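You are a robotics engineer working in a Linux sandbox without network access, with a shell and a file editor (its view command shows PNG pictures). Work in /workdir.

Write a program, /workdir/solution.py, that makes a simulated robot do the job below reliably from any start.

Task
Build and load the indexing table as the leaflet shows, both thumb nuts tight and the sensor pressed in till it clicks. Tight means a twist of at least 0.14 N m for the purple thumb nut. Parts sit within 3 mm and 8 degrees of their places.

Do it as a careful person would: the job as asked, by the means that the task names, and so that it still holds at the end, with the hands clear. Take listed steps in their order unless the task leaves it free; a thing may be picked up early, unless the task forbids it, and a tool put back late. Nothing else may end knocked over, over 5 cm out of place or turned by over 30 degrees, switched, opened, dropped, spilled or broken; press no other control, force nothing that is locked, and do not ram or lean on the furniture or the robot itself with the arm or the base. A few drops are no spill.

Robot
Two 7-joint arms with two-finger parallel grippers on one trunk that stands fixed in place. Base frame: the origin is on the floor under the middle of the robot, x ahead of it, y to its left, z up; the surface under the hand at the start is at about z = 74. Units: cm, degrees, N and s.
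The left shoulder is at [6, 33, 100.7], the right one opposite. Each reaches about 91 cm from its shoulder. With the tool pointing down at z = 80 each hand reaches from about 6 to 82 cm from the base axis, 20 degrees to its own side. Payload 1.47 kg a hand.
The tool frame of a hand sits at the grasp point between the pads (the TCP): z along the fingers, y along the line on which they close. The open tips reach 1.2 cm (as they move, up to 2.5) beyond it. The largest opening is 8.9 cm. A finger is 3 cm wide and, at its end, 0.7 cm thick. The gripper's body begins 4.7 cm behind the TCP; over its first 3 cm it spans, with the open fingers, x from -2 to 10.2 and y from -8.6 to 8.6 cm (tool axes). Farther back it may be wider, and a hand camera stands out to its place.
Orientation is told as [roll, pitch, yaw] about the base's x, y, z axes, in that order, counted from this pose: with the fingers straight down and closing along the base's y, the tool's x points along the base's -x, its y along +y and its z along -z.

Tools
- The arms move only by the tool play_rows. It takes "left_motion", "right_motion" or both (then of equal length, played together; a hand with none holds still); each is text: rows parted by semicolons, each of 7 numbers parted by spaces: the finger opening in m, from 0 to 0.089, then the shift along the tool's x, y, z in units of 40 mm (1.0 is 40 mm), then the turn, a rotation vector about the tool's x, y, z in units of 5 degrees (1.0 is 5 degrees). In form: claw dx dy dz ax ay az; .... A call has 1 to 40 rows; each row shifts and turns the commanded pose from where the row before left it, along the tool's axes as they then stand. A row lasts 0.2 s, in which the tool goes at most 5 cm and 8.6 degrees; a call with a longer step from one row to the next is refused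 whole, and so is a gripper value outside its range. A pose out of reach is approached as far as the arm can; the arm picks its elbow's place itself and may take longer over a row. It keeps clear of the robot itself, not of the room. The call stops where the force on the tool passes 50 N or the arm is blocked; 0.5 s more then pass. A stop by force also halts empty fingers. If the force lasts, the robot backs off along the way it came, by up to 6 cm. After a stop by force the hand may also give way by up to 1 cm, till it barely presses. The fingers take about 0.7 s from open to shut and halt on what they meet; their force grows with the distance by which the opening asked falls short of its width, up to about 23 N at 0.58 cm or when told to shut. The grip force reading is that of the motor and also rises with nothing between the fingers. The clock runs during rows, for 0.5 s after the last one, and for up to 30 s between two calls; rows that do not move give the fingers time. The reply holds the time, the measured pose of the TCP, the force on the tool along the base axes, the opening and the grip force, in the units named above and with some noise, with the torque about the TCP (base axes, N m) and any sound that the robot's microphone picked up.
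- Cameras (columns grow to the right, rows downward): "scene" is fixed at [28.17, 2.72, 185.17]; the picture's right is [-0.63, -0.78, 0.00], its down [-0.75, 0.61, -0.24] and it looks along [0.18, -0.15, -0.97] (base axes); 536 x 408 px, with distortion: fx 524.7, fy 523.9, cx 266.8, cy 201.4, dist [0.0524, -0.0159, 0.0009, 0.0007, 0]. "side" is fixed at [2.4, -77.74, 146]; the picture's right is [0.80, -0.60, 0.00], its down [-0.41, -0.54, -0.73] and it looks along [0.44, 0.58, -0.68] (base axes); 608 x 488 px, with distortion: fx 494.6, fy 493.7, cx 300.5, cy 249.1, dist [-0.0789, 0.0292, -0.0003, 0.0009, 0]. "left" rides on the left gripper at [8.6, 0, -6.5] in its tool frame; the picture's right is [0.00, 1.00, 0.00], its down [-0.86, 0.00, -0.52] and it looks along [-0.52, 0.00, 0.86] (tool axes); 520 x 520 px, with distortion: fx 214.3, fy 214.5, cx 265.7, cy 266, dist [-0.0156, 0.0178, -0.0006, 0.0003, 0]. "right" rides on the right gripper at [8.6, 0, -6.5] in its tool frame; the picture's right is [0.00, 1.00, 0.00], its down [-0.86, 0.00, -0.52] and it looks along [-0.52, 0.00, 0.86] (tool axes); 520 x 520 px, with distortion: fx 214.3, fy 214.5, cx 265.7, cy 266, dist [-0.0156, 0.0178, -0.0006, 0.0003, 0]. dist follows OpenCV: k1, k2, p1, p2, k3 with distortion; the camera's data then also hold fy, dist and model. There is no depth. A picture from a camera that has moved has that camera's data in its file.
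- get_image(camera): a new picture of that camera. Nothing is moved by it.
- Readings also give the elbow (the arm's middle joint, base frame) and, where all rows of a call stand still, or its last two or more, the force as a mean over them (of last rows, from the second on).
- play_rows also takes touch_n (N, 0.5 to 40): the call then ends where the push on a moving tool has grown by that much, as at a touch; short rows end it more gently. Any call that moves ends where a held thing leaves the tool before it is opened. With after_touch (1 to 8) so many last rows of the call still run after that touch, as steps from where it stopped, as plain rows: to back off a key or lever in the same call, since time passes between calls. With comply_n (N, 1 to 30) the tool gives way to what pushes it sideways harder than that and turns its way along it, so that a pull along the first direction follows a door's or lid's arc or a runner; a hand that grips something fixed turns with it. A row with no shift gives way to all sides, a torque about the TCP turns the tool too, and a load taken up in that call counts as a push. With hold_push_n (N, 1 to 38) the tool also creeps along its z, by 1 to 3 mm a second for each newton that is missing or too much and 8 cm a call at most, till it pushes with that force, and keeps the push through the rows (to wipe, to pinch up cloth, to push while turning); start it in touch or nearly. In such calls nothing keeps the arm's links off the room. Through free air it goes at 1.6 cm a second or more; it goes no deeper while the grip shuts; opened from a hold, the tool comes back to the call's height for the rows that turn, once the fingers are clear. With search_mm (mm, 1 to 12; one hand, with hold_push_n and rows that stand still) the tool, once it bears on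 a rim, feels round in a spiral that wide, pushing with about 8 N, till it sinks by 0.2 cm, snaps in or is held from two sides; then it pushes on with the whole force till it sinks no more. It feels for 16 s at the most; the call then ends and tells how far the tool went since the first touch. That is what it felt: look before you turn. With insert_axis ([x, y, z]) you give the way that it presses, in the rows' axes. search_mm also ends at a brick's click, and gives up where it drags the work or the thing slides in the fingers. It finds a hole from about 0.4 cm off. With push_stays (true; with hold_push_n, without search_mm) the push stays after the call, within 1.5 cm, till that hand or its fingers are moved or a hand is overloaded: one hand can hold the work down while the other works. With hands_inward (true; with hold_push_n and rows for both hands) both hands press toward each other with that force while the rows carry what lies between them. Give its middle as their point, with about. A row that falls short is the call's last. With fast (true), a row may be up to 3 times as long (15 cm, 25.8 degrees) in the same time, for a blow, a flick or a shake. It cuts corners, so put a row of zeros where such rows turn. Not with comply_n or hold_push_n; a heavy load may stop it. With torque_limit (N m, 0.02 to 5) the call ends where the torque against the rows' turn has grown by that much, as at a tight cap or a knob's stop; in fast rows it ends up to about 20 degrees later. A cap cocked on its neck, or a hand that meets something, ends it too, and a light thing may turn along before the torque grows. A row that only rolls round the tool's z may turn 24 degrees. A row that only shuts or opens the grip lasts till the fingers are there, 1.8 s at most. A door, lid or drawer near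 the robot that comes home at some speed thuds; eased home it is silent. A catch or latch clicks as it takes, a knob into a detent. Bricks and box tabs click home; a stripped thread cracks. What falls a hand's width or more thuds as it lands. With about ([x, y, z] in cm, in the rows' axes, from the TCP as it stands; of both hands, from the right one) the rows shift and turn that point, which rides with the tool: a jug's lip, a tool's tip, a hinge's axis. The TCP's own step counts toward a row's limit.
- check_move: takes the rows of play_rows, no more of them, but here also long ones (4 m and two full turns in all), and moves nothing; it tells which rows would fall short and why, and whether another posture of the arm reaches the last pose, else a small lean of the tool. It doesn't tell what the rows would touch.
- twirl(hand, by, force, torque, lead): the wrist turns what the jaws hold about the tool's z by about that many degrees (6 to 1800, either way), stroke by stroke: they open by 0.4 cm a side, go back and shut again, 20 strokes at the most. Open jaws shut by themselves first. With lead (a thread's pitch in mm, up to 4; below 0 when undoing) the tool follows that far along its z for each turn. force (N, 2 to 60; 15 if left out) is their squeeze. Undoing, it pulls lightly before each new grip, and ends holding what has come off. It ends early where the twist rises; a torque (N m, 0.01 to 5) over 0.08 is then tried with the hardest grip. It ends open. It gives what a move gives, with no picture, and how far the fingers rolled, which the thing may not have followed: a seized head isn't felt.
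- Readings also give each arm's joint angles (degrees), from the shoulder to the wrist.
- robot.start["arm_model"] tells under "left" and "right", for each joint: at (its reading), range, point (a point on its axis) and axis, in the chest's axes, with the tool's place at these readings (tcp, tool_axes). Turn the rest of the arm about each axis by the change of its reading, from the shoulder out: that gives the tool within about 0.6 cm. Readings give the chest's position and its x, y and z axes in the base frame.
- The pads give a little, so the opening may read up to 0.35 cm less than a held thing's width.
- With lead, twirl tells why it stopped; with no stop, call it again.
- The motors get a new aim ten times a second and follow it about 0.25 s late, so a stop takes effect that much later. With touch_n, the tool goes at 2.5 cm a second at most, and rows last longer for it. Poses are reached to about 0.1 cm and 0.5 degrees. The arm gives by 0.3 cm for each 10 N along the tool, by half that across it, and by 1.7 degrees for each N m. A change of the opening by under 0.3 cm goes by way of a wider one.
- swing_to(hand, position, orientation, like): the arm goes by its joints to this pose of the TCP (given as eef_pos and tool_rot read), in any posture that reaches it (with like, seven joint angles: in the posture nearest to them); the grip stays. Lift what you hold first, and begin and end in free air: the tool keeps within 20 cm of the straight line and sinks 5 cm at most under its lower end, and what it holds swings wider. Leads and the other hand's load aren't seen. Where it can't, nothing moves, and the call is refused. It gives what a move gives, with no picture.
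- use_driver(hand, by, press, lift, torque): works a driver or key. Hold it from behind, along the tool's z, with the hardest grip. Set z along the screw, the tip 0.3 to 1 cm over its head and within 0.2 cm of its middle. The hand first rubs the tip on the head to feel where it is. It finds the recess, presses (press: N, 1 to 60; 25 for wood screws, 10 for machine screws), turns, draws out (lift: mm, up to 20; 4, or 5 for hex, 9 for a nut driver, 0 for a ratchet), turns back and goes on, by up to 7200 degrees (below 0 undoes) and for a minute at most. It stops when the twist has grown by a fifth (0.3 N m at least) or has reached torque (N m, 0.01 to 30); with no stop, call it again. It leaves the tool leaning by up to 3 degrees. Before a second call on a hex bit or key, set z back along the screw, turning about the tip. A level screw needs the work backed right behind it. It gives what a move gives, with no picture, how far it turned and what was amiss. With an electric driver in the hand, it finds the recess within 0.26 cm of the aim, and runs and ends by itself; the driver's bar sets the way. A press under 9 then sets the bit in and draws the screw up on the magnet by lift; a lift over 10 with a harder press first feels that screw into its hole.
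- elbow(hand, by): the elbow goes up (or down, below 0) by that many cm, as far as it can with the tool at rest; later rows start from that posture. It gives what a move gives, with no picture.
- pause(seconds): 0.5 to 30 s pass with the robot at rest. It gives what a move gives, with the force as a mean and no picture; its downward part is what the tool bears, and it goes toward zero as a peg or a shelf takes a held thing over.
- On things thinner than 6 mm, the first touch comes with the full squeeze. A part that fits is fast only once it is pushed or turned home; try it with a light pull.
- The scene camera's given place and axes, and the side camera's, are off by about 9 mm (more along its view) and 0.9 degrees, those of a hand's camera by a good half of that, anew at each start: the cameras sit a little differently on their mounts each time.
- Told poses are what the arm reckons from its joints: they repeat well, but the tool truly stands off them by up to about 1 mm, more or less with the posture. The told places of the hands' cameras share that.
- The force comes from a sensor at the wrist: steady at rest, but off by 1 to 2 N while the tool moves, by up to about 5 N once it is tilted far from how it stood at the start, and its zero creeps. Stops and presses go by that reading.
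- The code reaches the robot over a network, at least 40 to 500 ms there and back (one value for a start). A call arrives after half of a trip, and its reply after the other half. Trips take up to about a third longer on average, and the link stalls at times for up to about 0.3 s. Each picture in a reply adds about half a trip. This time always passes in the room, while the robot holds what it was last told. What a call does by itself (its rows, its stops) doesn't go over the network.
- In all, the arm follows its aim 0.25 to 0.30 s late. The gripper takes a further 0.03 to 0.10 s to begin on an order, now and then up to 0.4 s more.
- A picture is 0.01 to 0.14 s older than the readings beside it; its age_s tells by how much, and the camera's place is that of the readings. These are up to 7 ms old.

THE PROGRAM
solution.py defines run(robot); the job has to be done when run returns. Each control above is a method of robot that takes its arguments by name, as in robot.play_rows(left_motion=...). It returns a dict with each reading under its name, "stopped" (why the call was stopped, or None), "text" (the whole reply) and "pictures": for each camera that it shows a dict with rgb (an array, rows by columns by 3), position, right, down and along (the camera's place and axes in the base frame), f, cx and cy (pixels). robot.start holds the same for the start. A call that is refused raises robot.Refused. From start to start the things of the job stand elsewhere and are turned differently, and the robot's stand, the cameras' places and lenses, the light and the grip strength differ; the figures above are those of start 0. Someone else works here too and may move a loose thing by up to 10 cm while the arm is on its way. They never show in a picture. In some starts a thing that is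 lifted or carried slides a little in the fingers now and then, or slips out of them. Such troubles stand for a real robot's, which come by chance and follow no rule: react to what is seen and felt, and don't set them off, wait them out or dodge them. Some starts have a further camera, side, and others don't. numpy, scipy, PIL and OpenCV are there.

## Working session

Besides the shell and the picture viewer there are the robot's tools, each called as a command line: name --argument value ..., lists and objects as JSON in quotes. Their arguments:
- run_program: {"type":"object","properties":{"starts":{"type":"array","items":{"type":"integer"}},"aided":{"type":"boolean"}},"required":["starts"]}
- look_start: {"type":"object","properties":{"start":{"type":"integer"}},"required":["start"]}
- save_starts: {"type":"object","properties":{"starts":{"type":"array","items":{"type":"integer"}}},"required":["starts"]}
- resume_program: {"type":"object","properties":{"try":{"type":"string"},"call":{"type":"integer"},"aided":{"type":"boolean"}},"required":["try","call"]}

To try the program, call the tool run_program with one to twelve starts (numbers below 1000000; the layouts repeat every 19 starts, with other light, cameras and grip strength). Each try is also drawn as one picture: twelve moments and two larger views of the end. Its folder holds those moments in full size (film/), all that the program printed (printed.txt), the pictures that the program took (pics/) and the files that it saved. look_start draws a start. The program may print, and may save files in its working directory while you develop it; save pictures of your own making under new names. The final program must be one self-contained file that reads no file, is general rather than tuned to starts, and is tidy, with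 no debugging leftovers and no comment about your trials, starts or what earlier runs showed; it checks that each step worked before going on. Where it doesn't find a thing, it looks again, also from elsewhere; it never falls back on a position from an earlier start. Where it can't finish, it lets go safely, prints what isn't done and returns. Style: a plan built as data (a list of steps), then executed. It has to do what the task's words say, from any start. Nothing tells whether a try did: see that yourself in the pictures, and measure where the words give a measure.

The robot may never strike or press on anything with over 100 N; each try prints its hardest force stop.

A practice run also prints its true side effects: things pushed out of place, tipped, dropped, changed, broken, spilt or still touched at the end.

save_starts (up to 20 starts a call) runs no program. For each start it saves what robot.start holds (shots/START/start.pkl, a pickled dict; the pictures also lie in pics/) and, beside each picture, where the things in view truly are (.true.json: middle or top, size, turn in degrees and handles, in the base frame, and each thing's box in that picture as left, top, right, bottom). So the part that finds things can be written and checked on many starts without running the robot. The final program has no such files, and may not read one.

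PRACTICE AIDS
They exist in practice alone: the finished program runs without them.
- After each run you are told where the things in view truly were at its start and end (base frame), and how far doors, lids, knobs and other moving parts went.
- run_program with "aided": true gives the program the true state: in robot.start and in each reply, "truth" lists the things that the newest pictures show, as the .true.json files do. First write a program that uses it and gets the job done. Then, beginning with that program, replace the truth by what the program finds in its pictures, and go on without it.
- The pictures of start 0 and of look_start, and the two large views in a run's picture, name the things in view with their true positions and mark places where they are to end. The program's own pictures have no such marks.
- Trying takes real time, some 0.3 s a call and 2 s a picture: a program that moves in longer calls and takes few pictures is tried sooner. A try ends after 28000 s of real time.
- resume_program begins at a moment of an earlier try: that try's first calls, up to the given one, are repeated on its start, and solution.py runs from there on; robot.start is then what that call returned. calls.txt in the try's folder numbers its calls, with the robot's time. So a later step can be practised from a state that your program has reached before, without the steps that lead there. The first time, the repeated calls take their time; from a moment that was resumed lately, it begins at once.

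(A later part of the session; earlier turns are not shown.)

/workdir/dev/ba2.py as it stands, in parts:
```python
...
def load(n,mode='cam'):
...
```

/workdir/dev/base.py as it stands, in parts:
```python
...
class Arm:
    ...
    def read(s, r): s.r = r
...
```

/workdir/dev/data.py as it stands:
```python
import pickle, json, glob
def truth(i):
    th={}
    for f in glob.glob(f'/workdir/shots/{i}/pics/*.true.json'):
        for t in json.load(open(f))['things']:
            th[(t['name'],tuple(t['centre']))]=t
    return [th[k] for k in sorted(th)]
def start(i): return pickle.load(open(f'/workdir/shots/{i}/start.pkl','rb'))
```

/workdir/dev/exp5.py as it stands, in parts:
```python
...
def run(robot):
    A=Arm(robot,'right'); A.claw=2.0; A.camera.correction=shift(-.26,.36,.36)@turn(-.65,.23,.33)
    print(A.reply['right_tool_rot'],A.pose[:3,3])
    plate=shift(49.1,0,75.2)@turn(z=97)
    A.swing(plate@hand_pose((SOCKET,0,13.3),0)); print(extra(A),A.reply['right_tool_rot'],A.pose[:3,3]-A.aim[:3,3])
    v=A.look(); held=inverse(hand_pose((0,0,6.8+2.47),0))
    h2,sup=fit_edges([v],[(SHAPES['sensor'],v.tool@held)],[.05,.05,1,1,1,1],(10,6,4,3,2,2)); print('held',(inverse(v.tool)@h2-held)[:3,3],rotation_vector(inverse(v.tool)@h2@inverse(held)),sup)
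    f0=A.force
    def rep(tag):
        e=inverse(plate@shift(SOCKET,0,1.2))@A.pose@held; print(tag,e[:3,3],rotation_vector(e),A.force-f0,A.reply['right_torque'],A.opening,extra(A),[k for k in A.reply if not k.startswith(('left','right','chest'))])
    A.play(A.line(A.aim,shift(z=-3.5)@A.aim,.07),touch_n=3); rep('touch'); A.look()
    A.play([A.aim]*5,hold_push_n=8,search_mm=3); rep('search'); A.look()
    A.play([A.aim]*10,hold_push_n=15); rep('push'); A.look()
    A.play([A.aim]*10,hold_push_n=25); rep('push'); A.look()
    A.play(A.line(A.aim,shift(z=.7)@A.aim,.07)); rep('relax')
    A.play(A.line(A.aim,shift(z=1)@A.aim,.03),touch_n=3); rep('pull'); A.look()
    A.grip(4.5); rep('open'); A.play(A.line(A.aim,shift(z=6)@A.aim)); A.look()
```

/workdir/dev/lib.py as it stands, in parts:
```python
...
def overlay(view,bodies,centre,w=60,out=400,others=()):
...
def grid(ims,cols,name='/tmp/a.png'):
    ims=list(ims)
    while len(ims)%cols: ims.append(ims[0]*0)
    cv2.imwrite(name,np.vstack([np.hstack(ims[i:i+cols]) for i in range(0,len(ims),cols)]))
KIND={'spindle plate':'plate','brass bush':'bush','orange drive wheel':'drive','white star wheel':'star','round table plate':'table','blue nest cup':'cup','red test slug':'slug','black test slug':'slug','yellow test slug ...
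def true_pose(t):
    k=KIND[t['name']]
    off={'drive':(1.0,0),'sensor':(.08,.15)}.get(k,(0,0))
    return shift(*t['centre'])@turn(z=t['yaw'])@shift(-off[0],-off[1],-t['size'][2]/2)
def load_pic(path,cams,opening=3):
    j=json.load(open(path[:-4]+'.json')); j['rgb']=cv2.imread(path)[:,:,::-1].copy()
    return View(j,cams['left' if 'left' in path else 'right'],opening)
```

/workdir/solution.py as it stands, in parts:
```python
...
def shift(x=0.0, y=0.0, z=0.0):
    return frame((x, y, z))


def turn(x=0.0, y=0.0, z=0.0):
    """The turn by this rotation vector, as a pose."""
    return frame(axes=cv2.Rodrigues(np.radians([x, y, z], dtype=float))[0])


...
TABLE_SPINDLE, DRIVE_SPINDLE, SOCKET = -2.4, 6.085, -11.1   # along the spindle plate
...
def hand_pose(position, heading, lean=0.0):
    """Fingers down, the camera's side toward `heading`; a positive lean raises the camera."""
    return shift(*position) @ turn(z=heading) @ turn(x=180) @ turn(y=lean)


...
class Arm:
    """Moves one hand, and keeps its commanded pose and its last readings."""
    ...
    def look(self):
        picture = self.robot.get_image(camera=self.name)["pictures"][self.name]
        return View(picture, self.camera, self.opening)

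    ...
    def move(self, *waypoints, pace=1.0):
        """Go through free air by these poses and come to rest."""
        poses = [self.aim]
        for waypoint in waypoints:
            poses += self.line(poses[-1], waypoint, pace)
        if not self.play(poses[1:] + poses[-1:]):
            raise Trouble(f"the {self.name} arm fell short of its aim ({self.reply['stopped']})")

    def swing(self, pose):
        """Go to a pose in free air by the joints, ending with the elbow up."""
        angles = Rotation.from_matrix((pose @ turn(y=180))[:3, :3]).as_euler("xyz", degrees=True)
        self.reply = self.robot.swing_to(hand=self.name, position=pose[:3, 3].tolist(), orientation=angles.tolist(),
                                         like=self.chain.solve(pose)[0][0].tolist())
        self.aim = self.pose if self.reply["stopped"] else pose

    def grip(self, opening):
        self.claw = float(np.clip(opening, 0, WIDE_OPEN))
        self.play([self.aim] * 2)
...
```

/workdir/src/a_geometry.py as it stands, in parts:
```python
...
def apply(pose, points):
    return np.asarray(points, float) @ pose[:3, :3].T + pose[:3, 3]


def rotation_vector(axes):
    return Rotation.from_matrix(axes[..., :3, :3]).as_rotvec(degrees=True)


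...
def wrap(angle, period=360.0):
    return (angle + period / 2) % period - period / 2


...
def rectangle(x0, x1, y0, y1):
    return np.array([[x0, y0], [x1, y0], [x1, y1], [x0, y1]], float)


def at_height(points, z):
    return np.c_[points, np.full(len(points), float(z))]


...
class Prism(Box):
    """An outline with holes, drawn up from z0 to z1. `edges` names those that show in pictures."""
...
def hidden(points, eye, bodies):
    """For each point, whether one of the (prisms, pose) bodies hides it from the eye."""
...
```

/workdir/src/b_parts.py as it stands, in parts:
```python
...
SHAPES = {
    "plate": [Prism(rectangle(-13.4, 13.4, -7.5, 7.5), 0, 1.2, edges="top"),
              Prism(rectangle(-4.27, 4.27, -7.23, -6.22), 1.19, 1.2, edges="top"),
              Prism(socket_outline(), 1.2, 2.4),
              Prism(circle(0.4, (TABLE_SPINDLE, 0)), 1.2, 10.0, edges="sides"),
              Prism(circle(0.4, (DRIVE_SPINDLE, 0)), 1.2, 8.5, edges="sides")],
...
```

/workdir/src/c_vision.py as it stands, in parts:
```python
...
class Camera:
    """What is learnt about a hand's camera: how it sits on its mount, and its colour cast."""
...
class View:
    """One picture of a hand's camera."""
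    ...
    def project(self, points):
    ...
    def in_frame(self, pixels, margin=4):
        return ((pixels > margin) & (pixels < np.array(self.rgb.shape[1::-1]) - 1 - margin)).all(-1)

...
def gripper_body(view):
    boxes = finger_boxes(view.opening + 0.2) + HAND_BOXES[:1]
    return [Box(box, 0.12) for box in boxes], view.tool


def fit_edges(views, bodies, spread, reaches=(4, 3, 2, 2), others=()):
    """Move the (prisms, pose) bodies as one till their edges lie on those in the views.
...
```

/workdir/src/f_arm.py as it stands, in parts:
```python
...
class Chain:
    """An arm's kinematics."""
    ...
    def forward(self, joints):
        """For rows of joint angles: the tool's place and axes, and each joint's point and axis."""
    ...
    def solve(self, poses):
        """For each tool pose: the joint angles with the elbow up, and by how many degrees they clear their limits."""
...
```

resume_program --try "012_start5" --call 185

```text
start 5: the program ran to its end; ended at 768 s after 16 calls; force stops 4, the hardest at 61 N; side effects: none; picture: runs/013_start5/film.png
truly, at the start (base frame, cm): spindle plate middle [49.1, 0.0, 80.2], turned 97.0 degrees; brass bush middle [40.4, 27.2, 76.0], turned 4.0 degrees; brass bush middle [34.8, -10.4, 76.0], turned 8.0 degrees; orange drive wheel middle [52.4, 35.7, 77.4], turned -144.0 degrees; white star wheel middle [32.8, 39.0, 77.3], turned 12.0 degrees; round table plate middle [47.9, -34.4, 76.5], turned 18.0 degrees; blue nest cup middle [29.0, -2.0, 76.3], turned 179.0 degrees; blue nest cup middle [34.5, -36.6, 76.3], turned -107.0 degrees; blue nest cup middle [25.3, -24.8, 76.3], turned -3.0 degrees; blue nest cup middle [26.7, -15.3, 76.3], turned 85.0 degrees; red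 test slug middle [30.6, -27.4, 76.4], turned -117.0 degrees; black test slug middle [37.8, -20.1, 76.4], turned -103.0 degrees; yellow test slug middle [34.1, -1.5, 76.4], turned -167.0 degrees; purple thumb nut middle [28.6, -7.4, 75.9], turned 40.0 degrees; purple thumb nut middle [30.9, 27.7, 75.9], turned 86.0 degrees; green-headed sensor middle [43.2, -17.8, 79.8], turned 53.0 degrees
truly, at the end (base frame, cm): spindle plate middle [46.4, -2.5, 80.2], turned 90.0 degrees; orange drive wheel middle [46.3, 4.7, 80.2], turned 98.0 degrees; white star wheel middle [46.4, -4.8, 80.1], turned -90.0 degrees; round table plate middle [46.5, -4.8, 82.7], turned 89.0 degrees; blue nest cup middle [29.0, -2.0, 76.3], turned 179.0 degrees; blue nest cup middle [34.5, -36.6, 76.3], turned -107.0 degrees; blue nest cup middle [25.3, -24.8, 76.3], turned -3.0 degrees; blue nest cup middle [26.8, -15.3, 76.3], turned 85.0 degrees; red test slug middle [30.7, -27.4, 76.4], turned -117.0 degrees; black test slug middle [37.8, -20.1, 76.4], turned -103.0 degrees; yellow test slug middle [34.2, -1.5, 76.4], turned -167.0 degrees; purple thumb nut middle [46.5, -4.9, 84.8], turned 65.0 degrees; purple thumb nut middle [46.4, 3.6, 83.3], turned -180.0 degrees; green-headed sensor middle [43.3, -17.8, 79.8], turned 53.0 degrees; indexing table board middle [40.8, -1.2, 74.6], turned -92.0 degrees; indexing table leaflet middle [76.2, 9.5, 87.3], turned -79.0 degrees
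[-2.7, 1.3, 144.4] [42.19 -1.42 90.95]
time_s: 730.3 | stops so far: 4, the hardest at 61 N [0.1, 0.2, -83.1] [-0.02 -0.03  0.02]
held [ 0.01 -0.05  0.94] [-1.83 -0.22  0.33] 0.16687929777426297
touch [ 0.03 -0.04 -0.71] [-0.2 -0.2 -0.2] [ 0.2 -0.4  0.2] [0.05, 0.08, 0.0] 2.0 time_s: 734.4 | stops so far: 4, the hardest at 61 N ['stopped', 'text', 'time_s', 'stops so far', 'pictures']
search [ 0.11 -0.07 -1.31] [-0.4 -0.3 -0.3] [-2.3 -0.9 11. ] [0.2, 0.24, 0.06] 2.11 time_s: 752.4 | the right tool went since the first touch: [-0.05, -0.04, -0.19] | stops so far: 4, the hardest at 61 N ['stopped', 'text', 'time_s', 'the right tool went since the first touch', 'stops so far', 'pictures']
push [ 0.11 -0.07 -1.33] [-0.2 -0.3 -0.1] [-3.9 -2.  14.6] [0.24, 0.31, 0.1] 2.11 time_s: 755.6 | stops so far: 4, the hardest at 61 N ['stopped', 'text', 'time_s', 'stops so far', 'pictures']
push [ 0.21  0.13 -1.48] [ 0.3 -0.7  0.2] [-10.2  -5.1  25.2] [0.27, 0.58, 0.25] 2.32 time_s: 759.0 | stops so far: 4, the hardest at 61 N ['stopped', 'text', 'time_s', 'stops so far', 'pictures']
relax [ 0.16  0.05 -1.37] [-0.1 -0.5  0.1] [-3.7 -1.8 12.7] [0.27, 0.27, 0.11] 2.16 time_s: 761.3 | stops so far: 4, the hardest at 61 N ['stopped', 'text', 'time_s', 'stops so far', 'pictures']
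pull [ 0.02  0.1  -0.99] [-0.1 -0.1 -0.1] [ 0.5 -0.9  0.7] [0.04, 0.1, 0.01] 2.0 time_s: 764.1 | stops so far: 4, the hardest at 61 N ['stopped', 'text', 'time_s', 'stops so far', 'pictures']
open [ 0.02  0.1  -1.  ] [-0.1 -0.1 -0.1] [ 0.4 -0.4 -0.1] [0.05, 0.11, 0.01] 4.52 time_s: 766.2 | stops so far: 4, the hardest at 61 N ['stopped', 'text', 'time_s', 'stops so far', 'pictures']
```

```bash
cd /workdir; python - <<'E'
s=open('dev/exp5.py').read()
s=s.replace("    A.swing(plate@hand_pose((SOCKET,0,13.3),0));","""    L=Arm(robot,'left'); L.swing(hand_pose((25,60,108),55))
    G=shift(43.2,-17.8,75.2)@turn(z=53)@shift(-.08,-.15)@hand_pose((0,0,6.8+2.47),0); A.claw=5
    A.move(shift(z=8)@G,G); A.look(); A.grip(2); A.move(shift(z=12)@G,plate@hand_pose((SOCKET,0,21),0))
    A.swing(plate@hand_pose((SOCKET,0,13.3),0));""")
open('dev/exp5.py','w').write(s)
E
cat src/*.py dev/exp5.py > solution.py
```

```text
(no output)
```

run_program --starts '[5]' --aided true

```text
start 5: the program ran to its end; ended at 42 s after 21 calls; force stops 0; side effects: none; picture: runs/014_start5/film.png
truly, at the start (base frame, cm): spindle plate middle [49.1, 0.0, 80.2], turned 97.0 degrees; brass bush middle [40.4, 27.2, 76.0], turned 4.0 degrees; brass bush middle [34.8, -10.4, 76.0], turned 8.0 degrees; orange drive wheel middle [52.4, 35.7, 77.4], turned -144.0 degrees; white star wheel middle [32.8, 39.0, 77.3], turned 12.0 degrees; round table plate middle [47.9, -34.4, 76.5], turned 18.0 degrees; blue nest cup middle [29.0, -2.0, 76.3], turned 179.0 degrees; blue nest cup middle [34.5, -36.6, 76.3], turned -107.0 degrees; blue nest cup middle [25.3, -24.8, 76.3], turned -3.0 degrees; blue nest cup middle [26.7, -15.3, 76.3], turned 85.0 degrees; red test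 slug middle [30.6, -27.4, 76.4], turned -117.0 degrees; black test slug middle [37.8, -20.1, 76.4], turned -103.0 degrees; yellow test slug middle [34.1, -1.5, 76.4], turned -167.0 degrees; purple thumb nut middle [28.6, -7.4, 75.9], turned 40.0 degrees; purple thumb nut middle [30.9, 27.7, 75.9], turned 86.0 degrees; green-headed sensor middle [43.2, -17.8, 79.8], turned 53.0 degrees
truly, at the end (base frame, cm): spindle plate middle [49.1, 0.0, 80.2], turned 97.0 degrees; brass bush middle [40.4, 27.2, 76.0], turned 4.0 degrees; brass bush middle [34.8, -10.4, 76.0], turned 8.0 degrees; orange drive wheel middle [52.4, 35.7, 77.4], turned -144.0 degrees; white star wheel middle [32.8, 39.0, 77.3], turned 12.0 degrees; round table plate middle [47.9, -34.4, 76.5], turned 18.0 degrees; blue nest cup middle [29.0, -2.0, 76.3], turned 179.0 degrees; blue nest cup middle [34.5, -36.6, 76.3], turned -107.0 degrees; blue nest cup middle [25.3, -24.8, 76.3], turned -3.0 degrees; blue nest cup middle [26.7, -15.3, 76.3], turned 85.0 degrees; red test slug middle [30.6, -27.4, 76.4], turned -117.0 degrees; black test slug middle [37.8, -20.1, 76.4], turned -103.0 degrees; yellow test slug middle [34.1, -1.5, 76.4], turned -167.0 degrees; purple thumb nut middle [28.6, -7.4, 75.9], turned 40.0 degrees; purple thumb nut middle [30.9, 27.7, 75.9], turned 86.0 degrees; green-headed sensor middle [50.3, -11.0, 81.0], turned 97.0 degrees
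[0.0, -0.1, 0.0] [ 41.69 -20.18 104.38]
time_s: 16.6 [-0.1, 0.3, -83.1] [0.04 0.01 0.  ]
held [0.01 0.04 0.51] [-1.3  -0.12  0.47] 0.4833501877123239
touch [-0.01  0.05  1.53] [ 0.1 -0.1 -0.1] [ 0.  -0.4  0. ] [-0.04, 0.01, 0.01] 3.0 time_s: 19.3 | stopped in row 7 (right hand): the force on the tool changed by as much as was asked; the commanded pose now lies on the row's line, as far along as the tool got ['stopped', 'text', 'time_s', 'stopped in row 7 (right hand)', 'truth', 'pictures']
search [-0.03 -0.09  0.42] [-0.5  -1.3   0.09] [1.  3.1 0.5] [-0.25, 0.09, -0.07] 3.0 time_s: 26.4 | the right tool went since the first touch: [-0.05, -0.19, -1.09] | heard: snap | stopped in row 5 (right hand): it sank and bears again, or is held from two sides; the commanded pose is now the measured one ['stopped', 'text', 'time_s', 'the right tool went since the first touch', 'heard', 'stopped in row 5 (right hand)', 'truth', 'pictures']
push [-0.01 -0.11  0.41] [-0.5  -1.4   0.09] [-6.2 -1.7 13.7] [-0.23, 0.27, 0.0] 3.0 time_s: 29.7 ['stopped', 'text', 'time_s', 'truth', 'pictures']
push [ 0.02 -0.12  0.4 ] [-0.5  -1.6   0.29] [-11.   -4.7  24.8] [-0.17, 0.45, 0.08] 3.0 time_s: 33.0 ['stopped', 'text', 'time_s', 'truth', 'pictures']
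relax [ 0.03 -0.12  0.4 ] [-0.5  -1.6   0.29] [-5.4 -2.  12.4] [-0.04, 0.2, -0.01] 3.0 time_s: 35.3 ['stopped', 'text', 'time_s', 'truth', 'pictures']
pull [ 0.02 -0.11  0.4 ] [-0.5  -1.6   0.29] [0.3 0.6 0.1] [0.02, 0.03, -0.02] 3.0 time_s: 37.8 | stopped in row 9 (right hand): the force on the tool changed by as much as was asked; the commanded pose now lies on the row's line, as far along as the tool got ['stopped', 'text', 'time_s', 'stopped in row 9 (right hand)', 'truth', 'pictures']
open [ 0.02 -0.11  0.41] [-0.5  -1.6   0.29] [0.2 0.2 0.5] [0.03, 0.04, 0.0] 4.52 time_s: 39.8 ['stopped', 'text', 'time_s', 'truth', 'pictures']
```

```bash
cd /workdir/dev; cat > t.py <<'E'
from lib import *
import pickle
cams={'left':Camera(),'right':Camera()}
cams['left'].correction=shift(-.26,-.22,0)@turn(.14,.49,.12); cams['right'].correction=shift(-.26,.36,.36)@turn(-.65,.23,.33)
F=sorted(glob.glob('../runs/014_start5/pics/*right.png')); print(F)
plate=shift(49.1,0,75.2)@turn(z=97); S=plate@shift(SOCKET,0,1.2)
ims=[overlay(load_pic(f,cams),[(SHAPES['sensor'],p)],(p@shift(z=6))[:3,3],w,500) for f,p,w in ((F[1],shift(43.2,-17.8,75.2)@turn(z=53)@shift(-.08,-.15),70),(F[-2],S,70),(F[-1],S,50))]
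cal=pickle.load(open('cal.pkl','rb')); print(type(cal),cal.keys(),[type(x) for x in cal[7]])
for n in (7,14,0):
    Sx=pickle.load(open(f'/workdir/runs/007_start{n}/shots.pkl','rb'))
    s=[s for s in Sx if 'sensor' in s['tag']][-1]; v=View(s,Camera(),8.9)
    import data
    c=[t for t in data.truth(n) if 'sensor' in t['name']][0]['centre']
    ims.append(overlay(v,[],c,70,500))
grid([(255*(i/255)**.7).astype('u1') for i in ims],3)
E
python t.py
```

```text
['../runs/014_start5/pics/000_right.png', '../runs/014_start5/pics/004_right.png', '../runs/014_start5/pics/009_right.png', '../runs/014_start5/pics/011_right.png', '../runs/014_start5/pics/014_right.png', '../runs/014_start5/pics/016_right.png', '../runs/014_start5/pics/019_right.png', '../runs/014_start5/pics/022_right.png', '../runs/014_start5/pics/026_right.png']
<class 'dict'> dict_keys([0, 7, 14, 8]) [<class 'dict'>, <class 'list'>]
```

View /tmp/a.png

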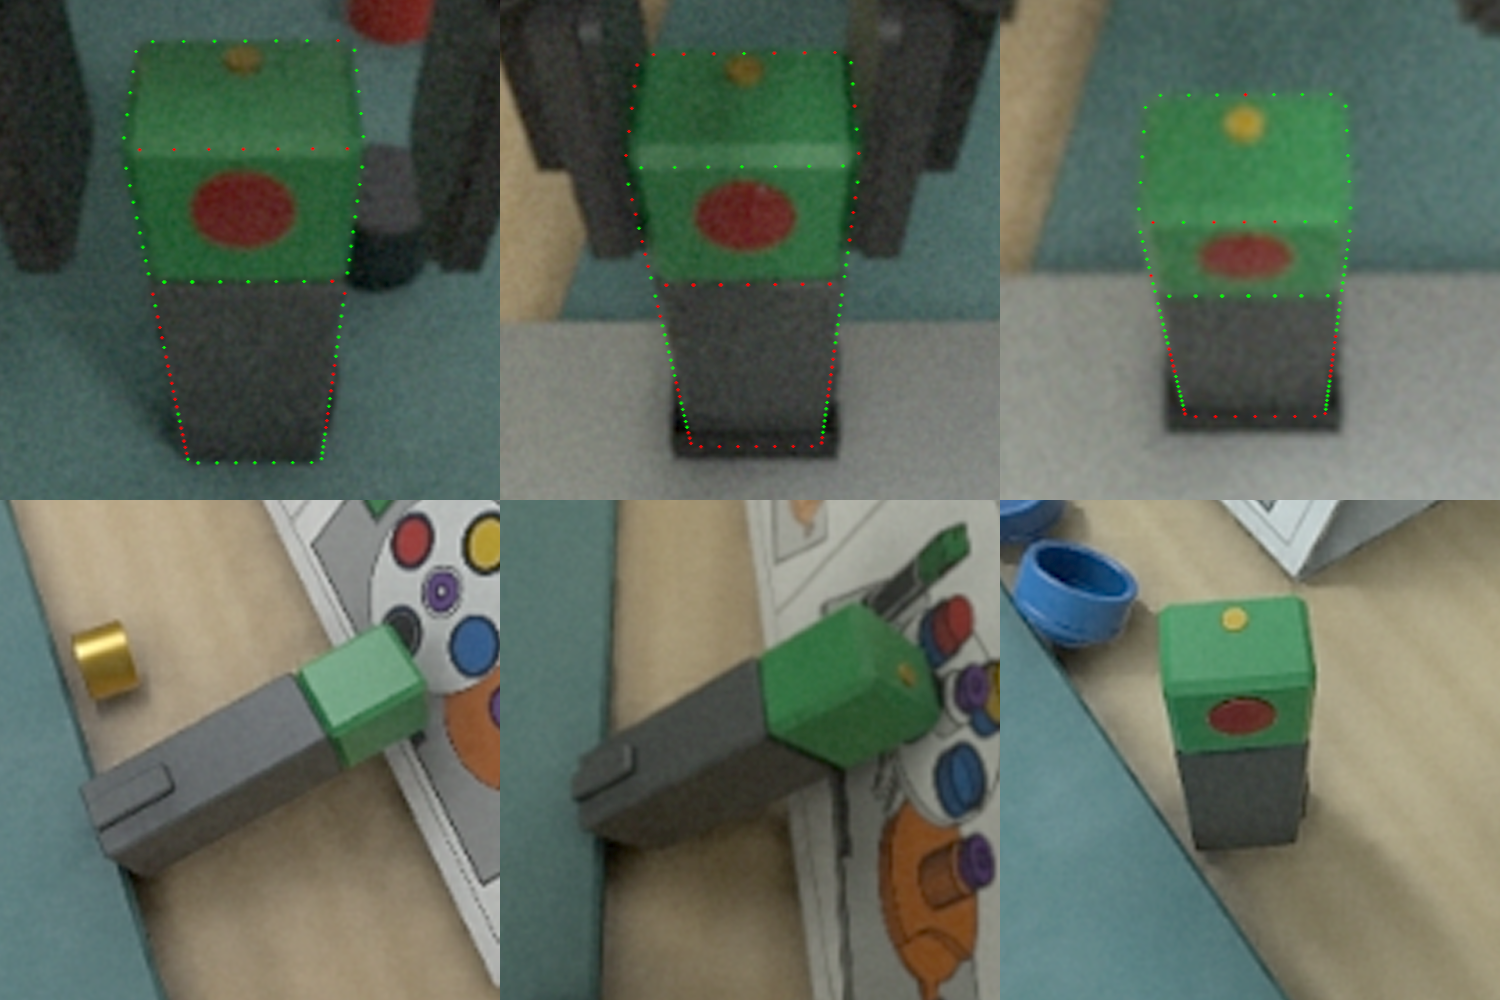

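```bash
cd /workdir/dev; cat > t.py <<'E'
from lib import *
import data
cal=pickle.load(open('cal.pkl','rb'))
print(cal[7][1][0].__class__, len(cal[7][1]))
MAT=np.array([62,92,88.])
px={}
def gain(V):
    a=np.concatenate([v.smooth[::3,::3].reshape(-1,3) for v in V]); r,g,b=a.T
    return MAT/np.median(a[(g>1.2*r)&(b>1.1*r)&(b<1.25*g)&(g>30)],0)
for n in (0,7,14,8):
    S=pickle.load(open(f'/workdir/runs/007_start{n}/shots.pkl' if n!=8 else '/workdir/runs/006_start8/shots.pkl','rb'))
    cams={'left':Camera(),'right':Camera()}
    for k in cams: cams[k].correction=cal[n][0][k]
    V=[View(s,cams[s['arm']],s['width']) for s in S if s['tag']!='gripper']
    for c in cams.values(): c.gain=gain([v for v in V if v.camera is c][:6]); print(n,c.gain)
    T=[t for t in data.truth(n) if t['tilt']==0]
    B=[(SHAPES[KIND[t['name']]],true_pose(t)) for t in T]
    for v in V:
        hsv=cv2.cvtColor((v.smooth*v.camera.gain).astype('f4'),cv2.COLOR_RGB2HSV)
        def add(name,P,i=None):
            p=v.project(P); ok=v.in_frame(p)&~hidden(P,v.eye,[gripper_body(v)]+[b for j,b in enumerate(B) if j!=i])&(np.linalg.norm(P-v.eye,axis=1)<50)&(p[:,1]<300)
            if ok.any(): q=np.round(p[ok]).astype(int); px.setdefault(name,[]).append(hsv[q[:,1],q[:,0]])
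        rng=np.random.default_rng(0)
        for i,(t,(pr,pose)) in enumerate(zip(T,B)):
            k=KIND[t['name']]
            for j in ((0,1) if k=='sensor' else (0,)):
                p=pr[j]; P=rng.uniform(p.low,p.high,(300,3))
                if k in('plate','star','table'): P[:,2]=p.z1
                else: P[:,2]=np.clip(P[:,2],p.z0+.2,p.z1-.2)
                c=np.round((P[:,:2]-p.low[:2])/p.CELL).astype(int); P=P[cv2.erode(p.solid.astype('u1'),np.ones((11,11)),borderValue=0)[c[:,1],c[:,0]]>0]
                add(t['name']+str(j),apply(pose,P),i)
        pl=[t for t in T if 'spindle' in t['name']][0]['centre']
        add('mat',at_height(rng.uniform([-15,-35],[9,35],(300,2))+pl[:2],75.2))
        add('wood',at_height(np.r_[rng.uniform([-15,43],[30,55],(150,2)),rng.uniform([13.5,-40],[16,40],(150,2))]+pl[:2],74))
im=np.zeros((1000,1500,3),'u1')
for i,(k,a) in enumerate(px.items()):
    a=np.concatenate(a); h0=np.degrees(np.angle(np.exp(1j*np.radians(a[:,0])).mean())); h=h0+wrap(a[:,0]-h0); q=[2,10,50,90,98]
    print(f'{k:24}',np.percentile(h,q).round(),np.percentile(a[:,1],q),np.percentile(a[:,2],q).round())
E
python t.py
```

```text
<class 'tuple'> 13
0 [1.18 1.1  1.04]
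0 [1.02 0.95 0.89]
7 [1.   1.04 1.02]
7 [1.02 1.01 0.96]
14 [1.1  1.11 1.16]
14 [1.06 1.06 1.1 ]
8 [0.96 0.95 0.93]
8 [0.89 0.89 0.87]
brass bush0              [36. 38. 43. 53. 79.] [0.42 0.59 0.7  0.86 0.94] [ 33.  49. 115. 216. 272.]
orange drive wheel0      [20. 21. 24. 25. 27.] [0.57 0.64 0.77 0.86 0.96] [ 70. 102. 172. 202. 211.]
purple thumb nut0        [-121. -103.  -95.  -92.  -68.] [0.31 0.36 0.47 0.54 0.68] [ 30.  44. 107. 146. 163.]
spindle plate0           [ 34.  71. 100. 153. 197.] [0.02 0.03 0.05 0.09 0.11] [ 62.  98. 147. 228. 266.]
white star wheel0        [ 58.  71.  94. 119. 139.] [0.03 0.03 0.04 0.07 0.1 ] [ 88. 120. 178. 208. 219.]
mat                      [153. 170. 172. 174. 176.] [0.24 0.3  0.32 0.35 0.36] [ 56.  75.  94. 109. 118.]
wood                     [ 37.  38.  40. 172. 175.] [0.07 0.3  0.37 0.42 0.67] [ 45.  83. 145. 189. 199.]
green-headed sensor0     [ 44.  68. 137. 157. 165.] [0.09 0.11 0.16 0.63 0.73] [ 24.  28.  41.  79. 116.]
red test slug0           [2. 2. 3. 4. 8.] [0.48 0.52 0.72 0.8  0.82] [ 65.  84. 139. 167. 178.]
round table plate0       [ 29.  65.  79. 103. 125.] [0.03 0.05 0.08 0.11 0.13] [ 95. 117. 150. 226. 257.]
yellow test slug0        [45. 45. 47. 50. 51.] [0.56 0.62 0.78 0.9  0.94] [ 74.  91. 174. 210. 222.]
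green-headed sensor1     [  4.  89. 132. 136. 139.] [0.44 0.49 0.59 0.7  0.75] [ 48.  56.  83. 118. 134.]
black test slug0         [ 68.  93. 160. 183. 198.] [0.01 0.03 0.05 0.35 0.46] [14. 19. 39. 73. 93.]
```

```bash
cd /workdir/dev; grep -l leaflet ../shots/*/pics/*.true.json | head -3; cat > t.py <<'E'
from lib import *
import data
st=data.start(0)
for n in ('left','right'):
    c=Chain(st,n); print(c.limits.T)
q,room=c.solve([hand_pose((45,-20,78),0),hand_pose((45,-20,80),90,55),hand_pose((45,-20,80),0,55)]); print(q,room)
print(c.forward(q)[2][0],c.forward(q)[2][1][4:],c.forward(q)[2][2][4:])
P=np.array([hand_pose((45,-20+i*.01,78),i) for i in range(1000)])
for k in (1,50,1000):
    t=time.time(); c.solve(P[:k]); print(k,time.time()-t)
cams={'left':Camera(),'right':Camera()}
cams['left'].correction=shift(-.26,-.22,0)@turn(.14,.49,.12); cams['right'].correction=shift(-.26,.36,.36)@turn(-.65,.23,.33)
F=[f for r in('009','011','012') for f in sorted(glob.glob(f'../runs/{r}_start5/pics/*t.png'))]
V=[load_pic(f,cams,8.9 if i<10 else 4) for i,f in enumerate(F)]
best=[]
for x in (61,62,63,64,65):
    pr=[Prism(rectangle(0,30,-21,21),-.1,0,edges='top')]
    best.append(fit_edges(V[:22],[(pr,shift(x,9.6,74)@turn(y=-60))],[3,3,.01,.01,3,3],(14,10,6,4,3,2)))
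p,s=max(best,key=lambda r:r[1]); print(p[:3,3],rotation_vector(p),s)
for L,W in ((29,21),(29.7,21),(30.3,21),(31,21),(30,20),(30,20.5),(30,21.5),(30,22)):
    q,s=fit_edges(V,[([Prism(rectangle(0,L,-W,W),-.1,0,edges='top')],p)],[3,3,.01,.01,3,3],(6,4,3,2)); print(L,W,q[:3,3],rotation_vector(q),round(s,2))
grid([overlay(v,[(pr,p)],apply(v.pose,[0,0,10]),260,400) for v in V[2:10]],4)
E
python t.py
```

```text
[[-175. -116. -175.   -3. -175.  -95. -175.]
 [ 175.  118.  175.  181.  175.  178.  175.]]
[[-175. -116. -175.   -3. -175.  -95. -175.]
 [ 175.  118.  175.  181.  175.  178.  175.]]
[[  18.41    9.42    0.    141.24    0.01   29.34   18.4 ]
 [  -5.57   17.19    0.    137.24   68.62   61.12 -150.62]
 [  25.79    2.6     0.    157.39 -144.33   37.69  165.9 ]] [39.76 24.38  9.1 ]
[[  5.98 -32.98 100.69]
 [  5.98 -32.98 100.69]
 [ 10.53 -31.47 129.59]
 [ 15.45 -29.83 128.74]
 [ 37.78 -22.39 102.68]
 [ 37.78 -22.39 102.68]
 [ 45.   -19.99  92.98]] [[ 41.26 -36.42  99.58]
 [ 41.26 -36.42  99.58]
 [ 44.99 -32.27  88.59]] [[ 29.01 -21.85 100.2 ]
 [ 29.01 -21.85 100.2 ]
 [ 32.73 -19.99  88.59]]
1 0.005378007888793945
50 0.012611627578735352
1000 0.09223628044128418
[61.97  9.33 74.04] [  0.3  -62.08   0.53] 0.5772032332226539
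29 21 [61.95  9.33 74.11] [  0.25 -61.72   0.45] 0.67
29.7 21 [61.95  9.33 74.11] [  0.25 -61.73   0.45] 0.67
30.3 21 [61.95  9.32 74.11] [  0.26 -61.64   0.45] 0.66
31 21 [61.95  9.33 74.11] [  0.25 -61.71   0.45] 0.66
30 20 [61.97  9.29 74.06] [  0.25 -62.25   0.44] 0.63
30 20.5 [61.97  8.9  74.09] [  0.23 -62.94   0.44] 0.64
30 21.5 [61.98  9.6  74.06] [  0.22 -59.69   0.39] 0.64
30 22 [61.98  9.27 74.05] [  0.27 -58.51   0.43] 0.55
```

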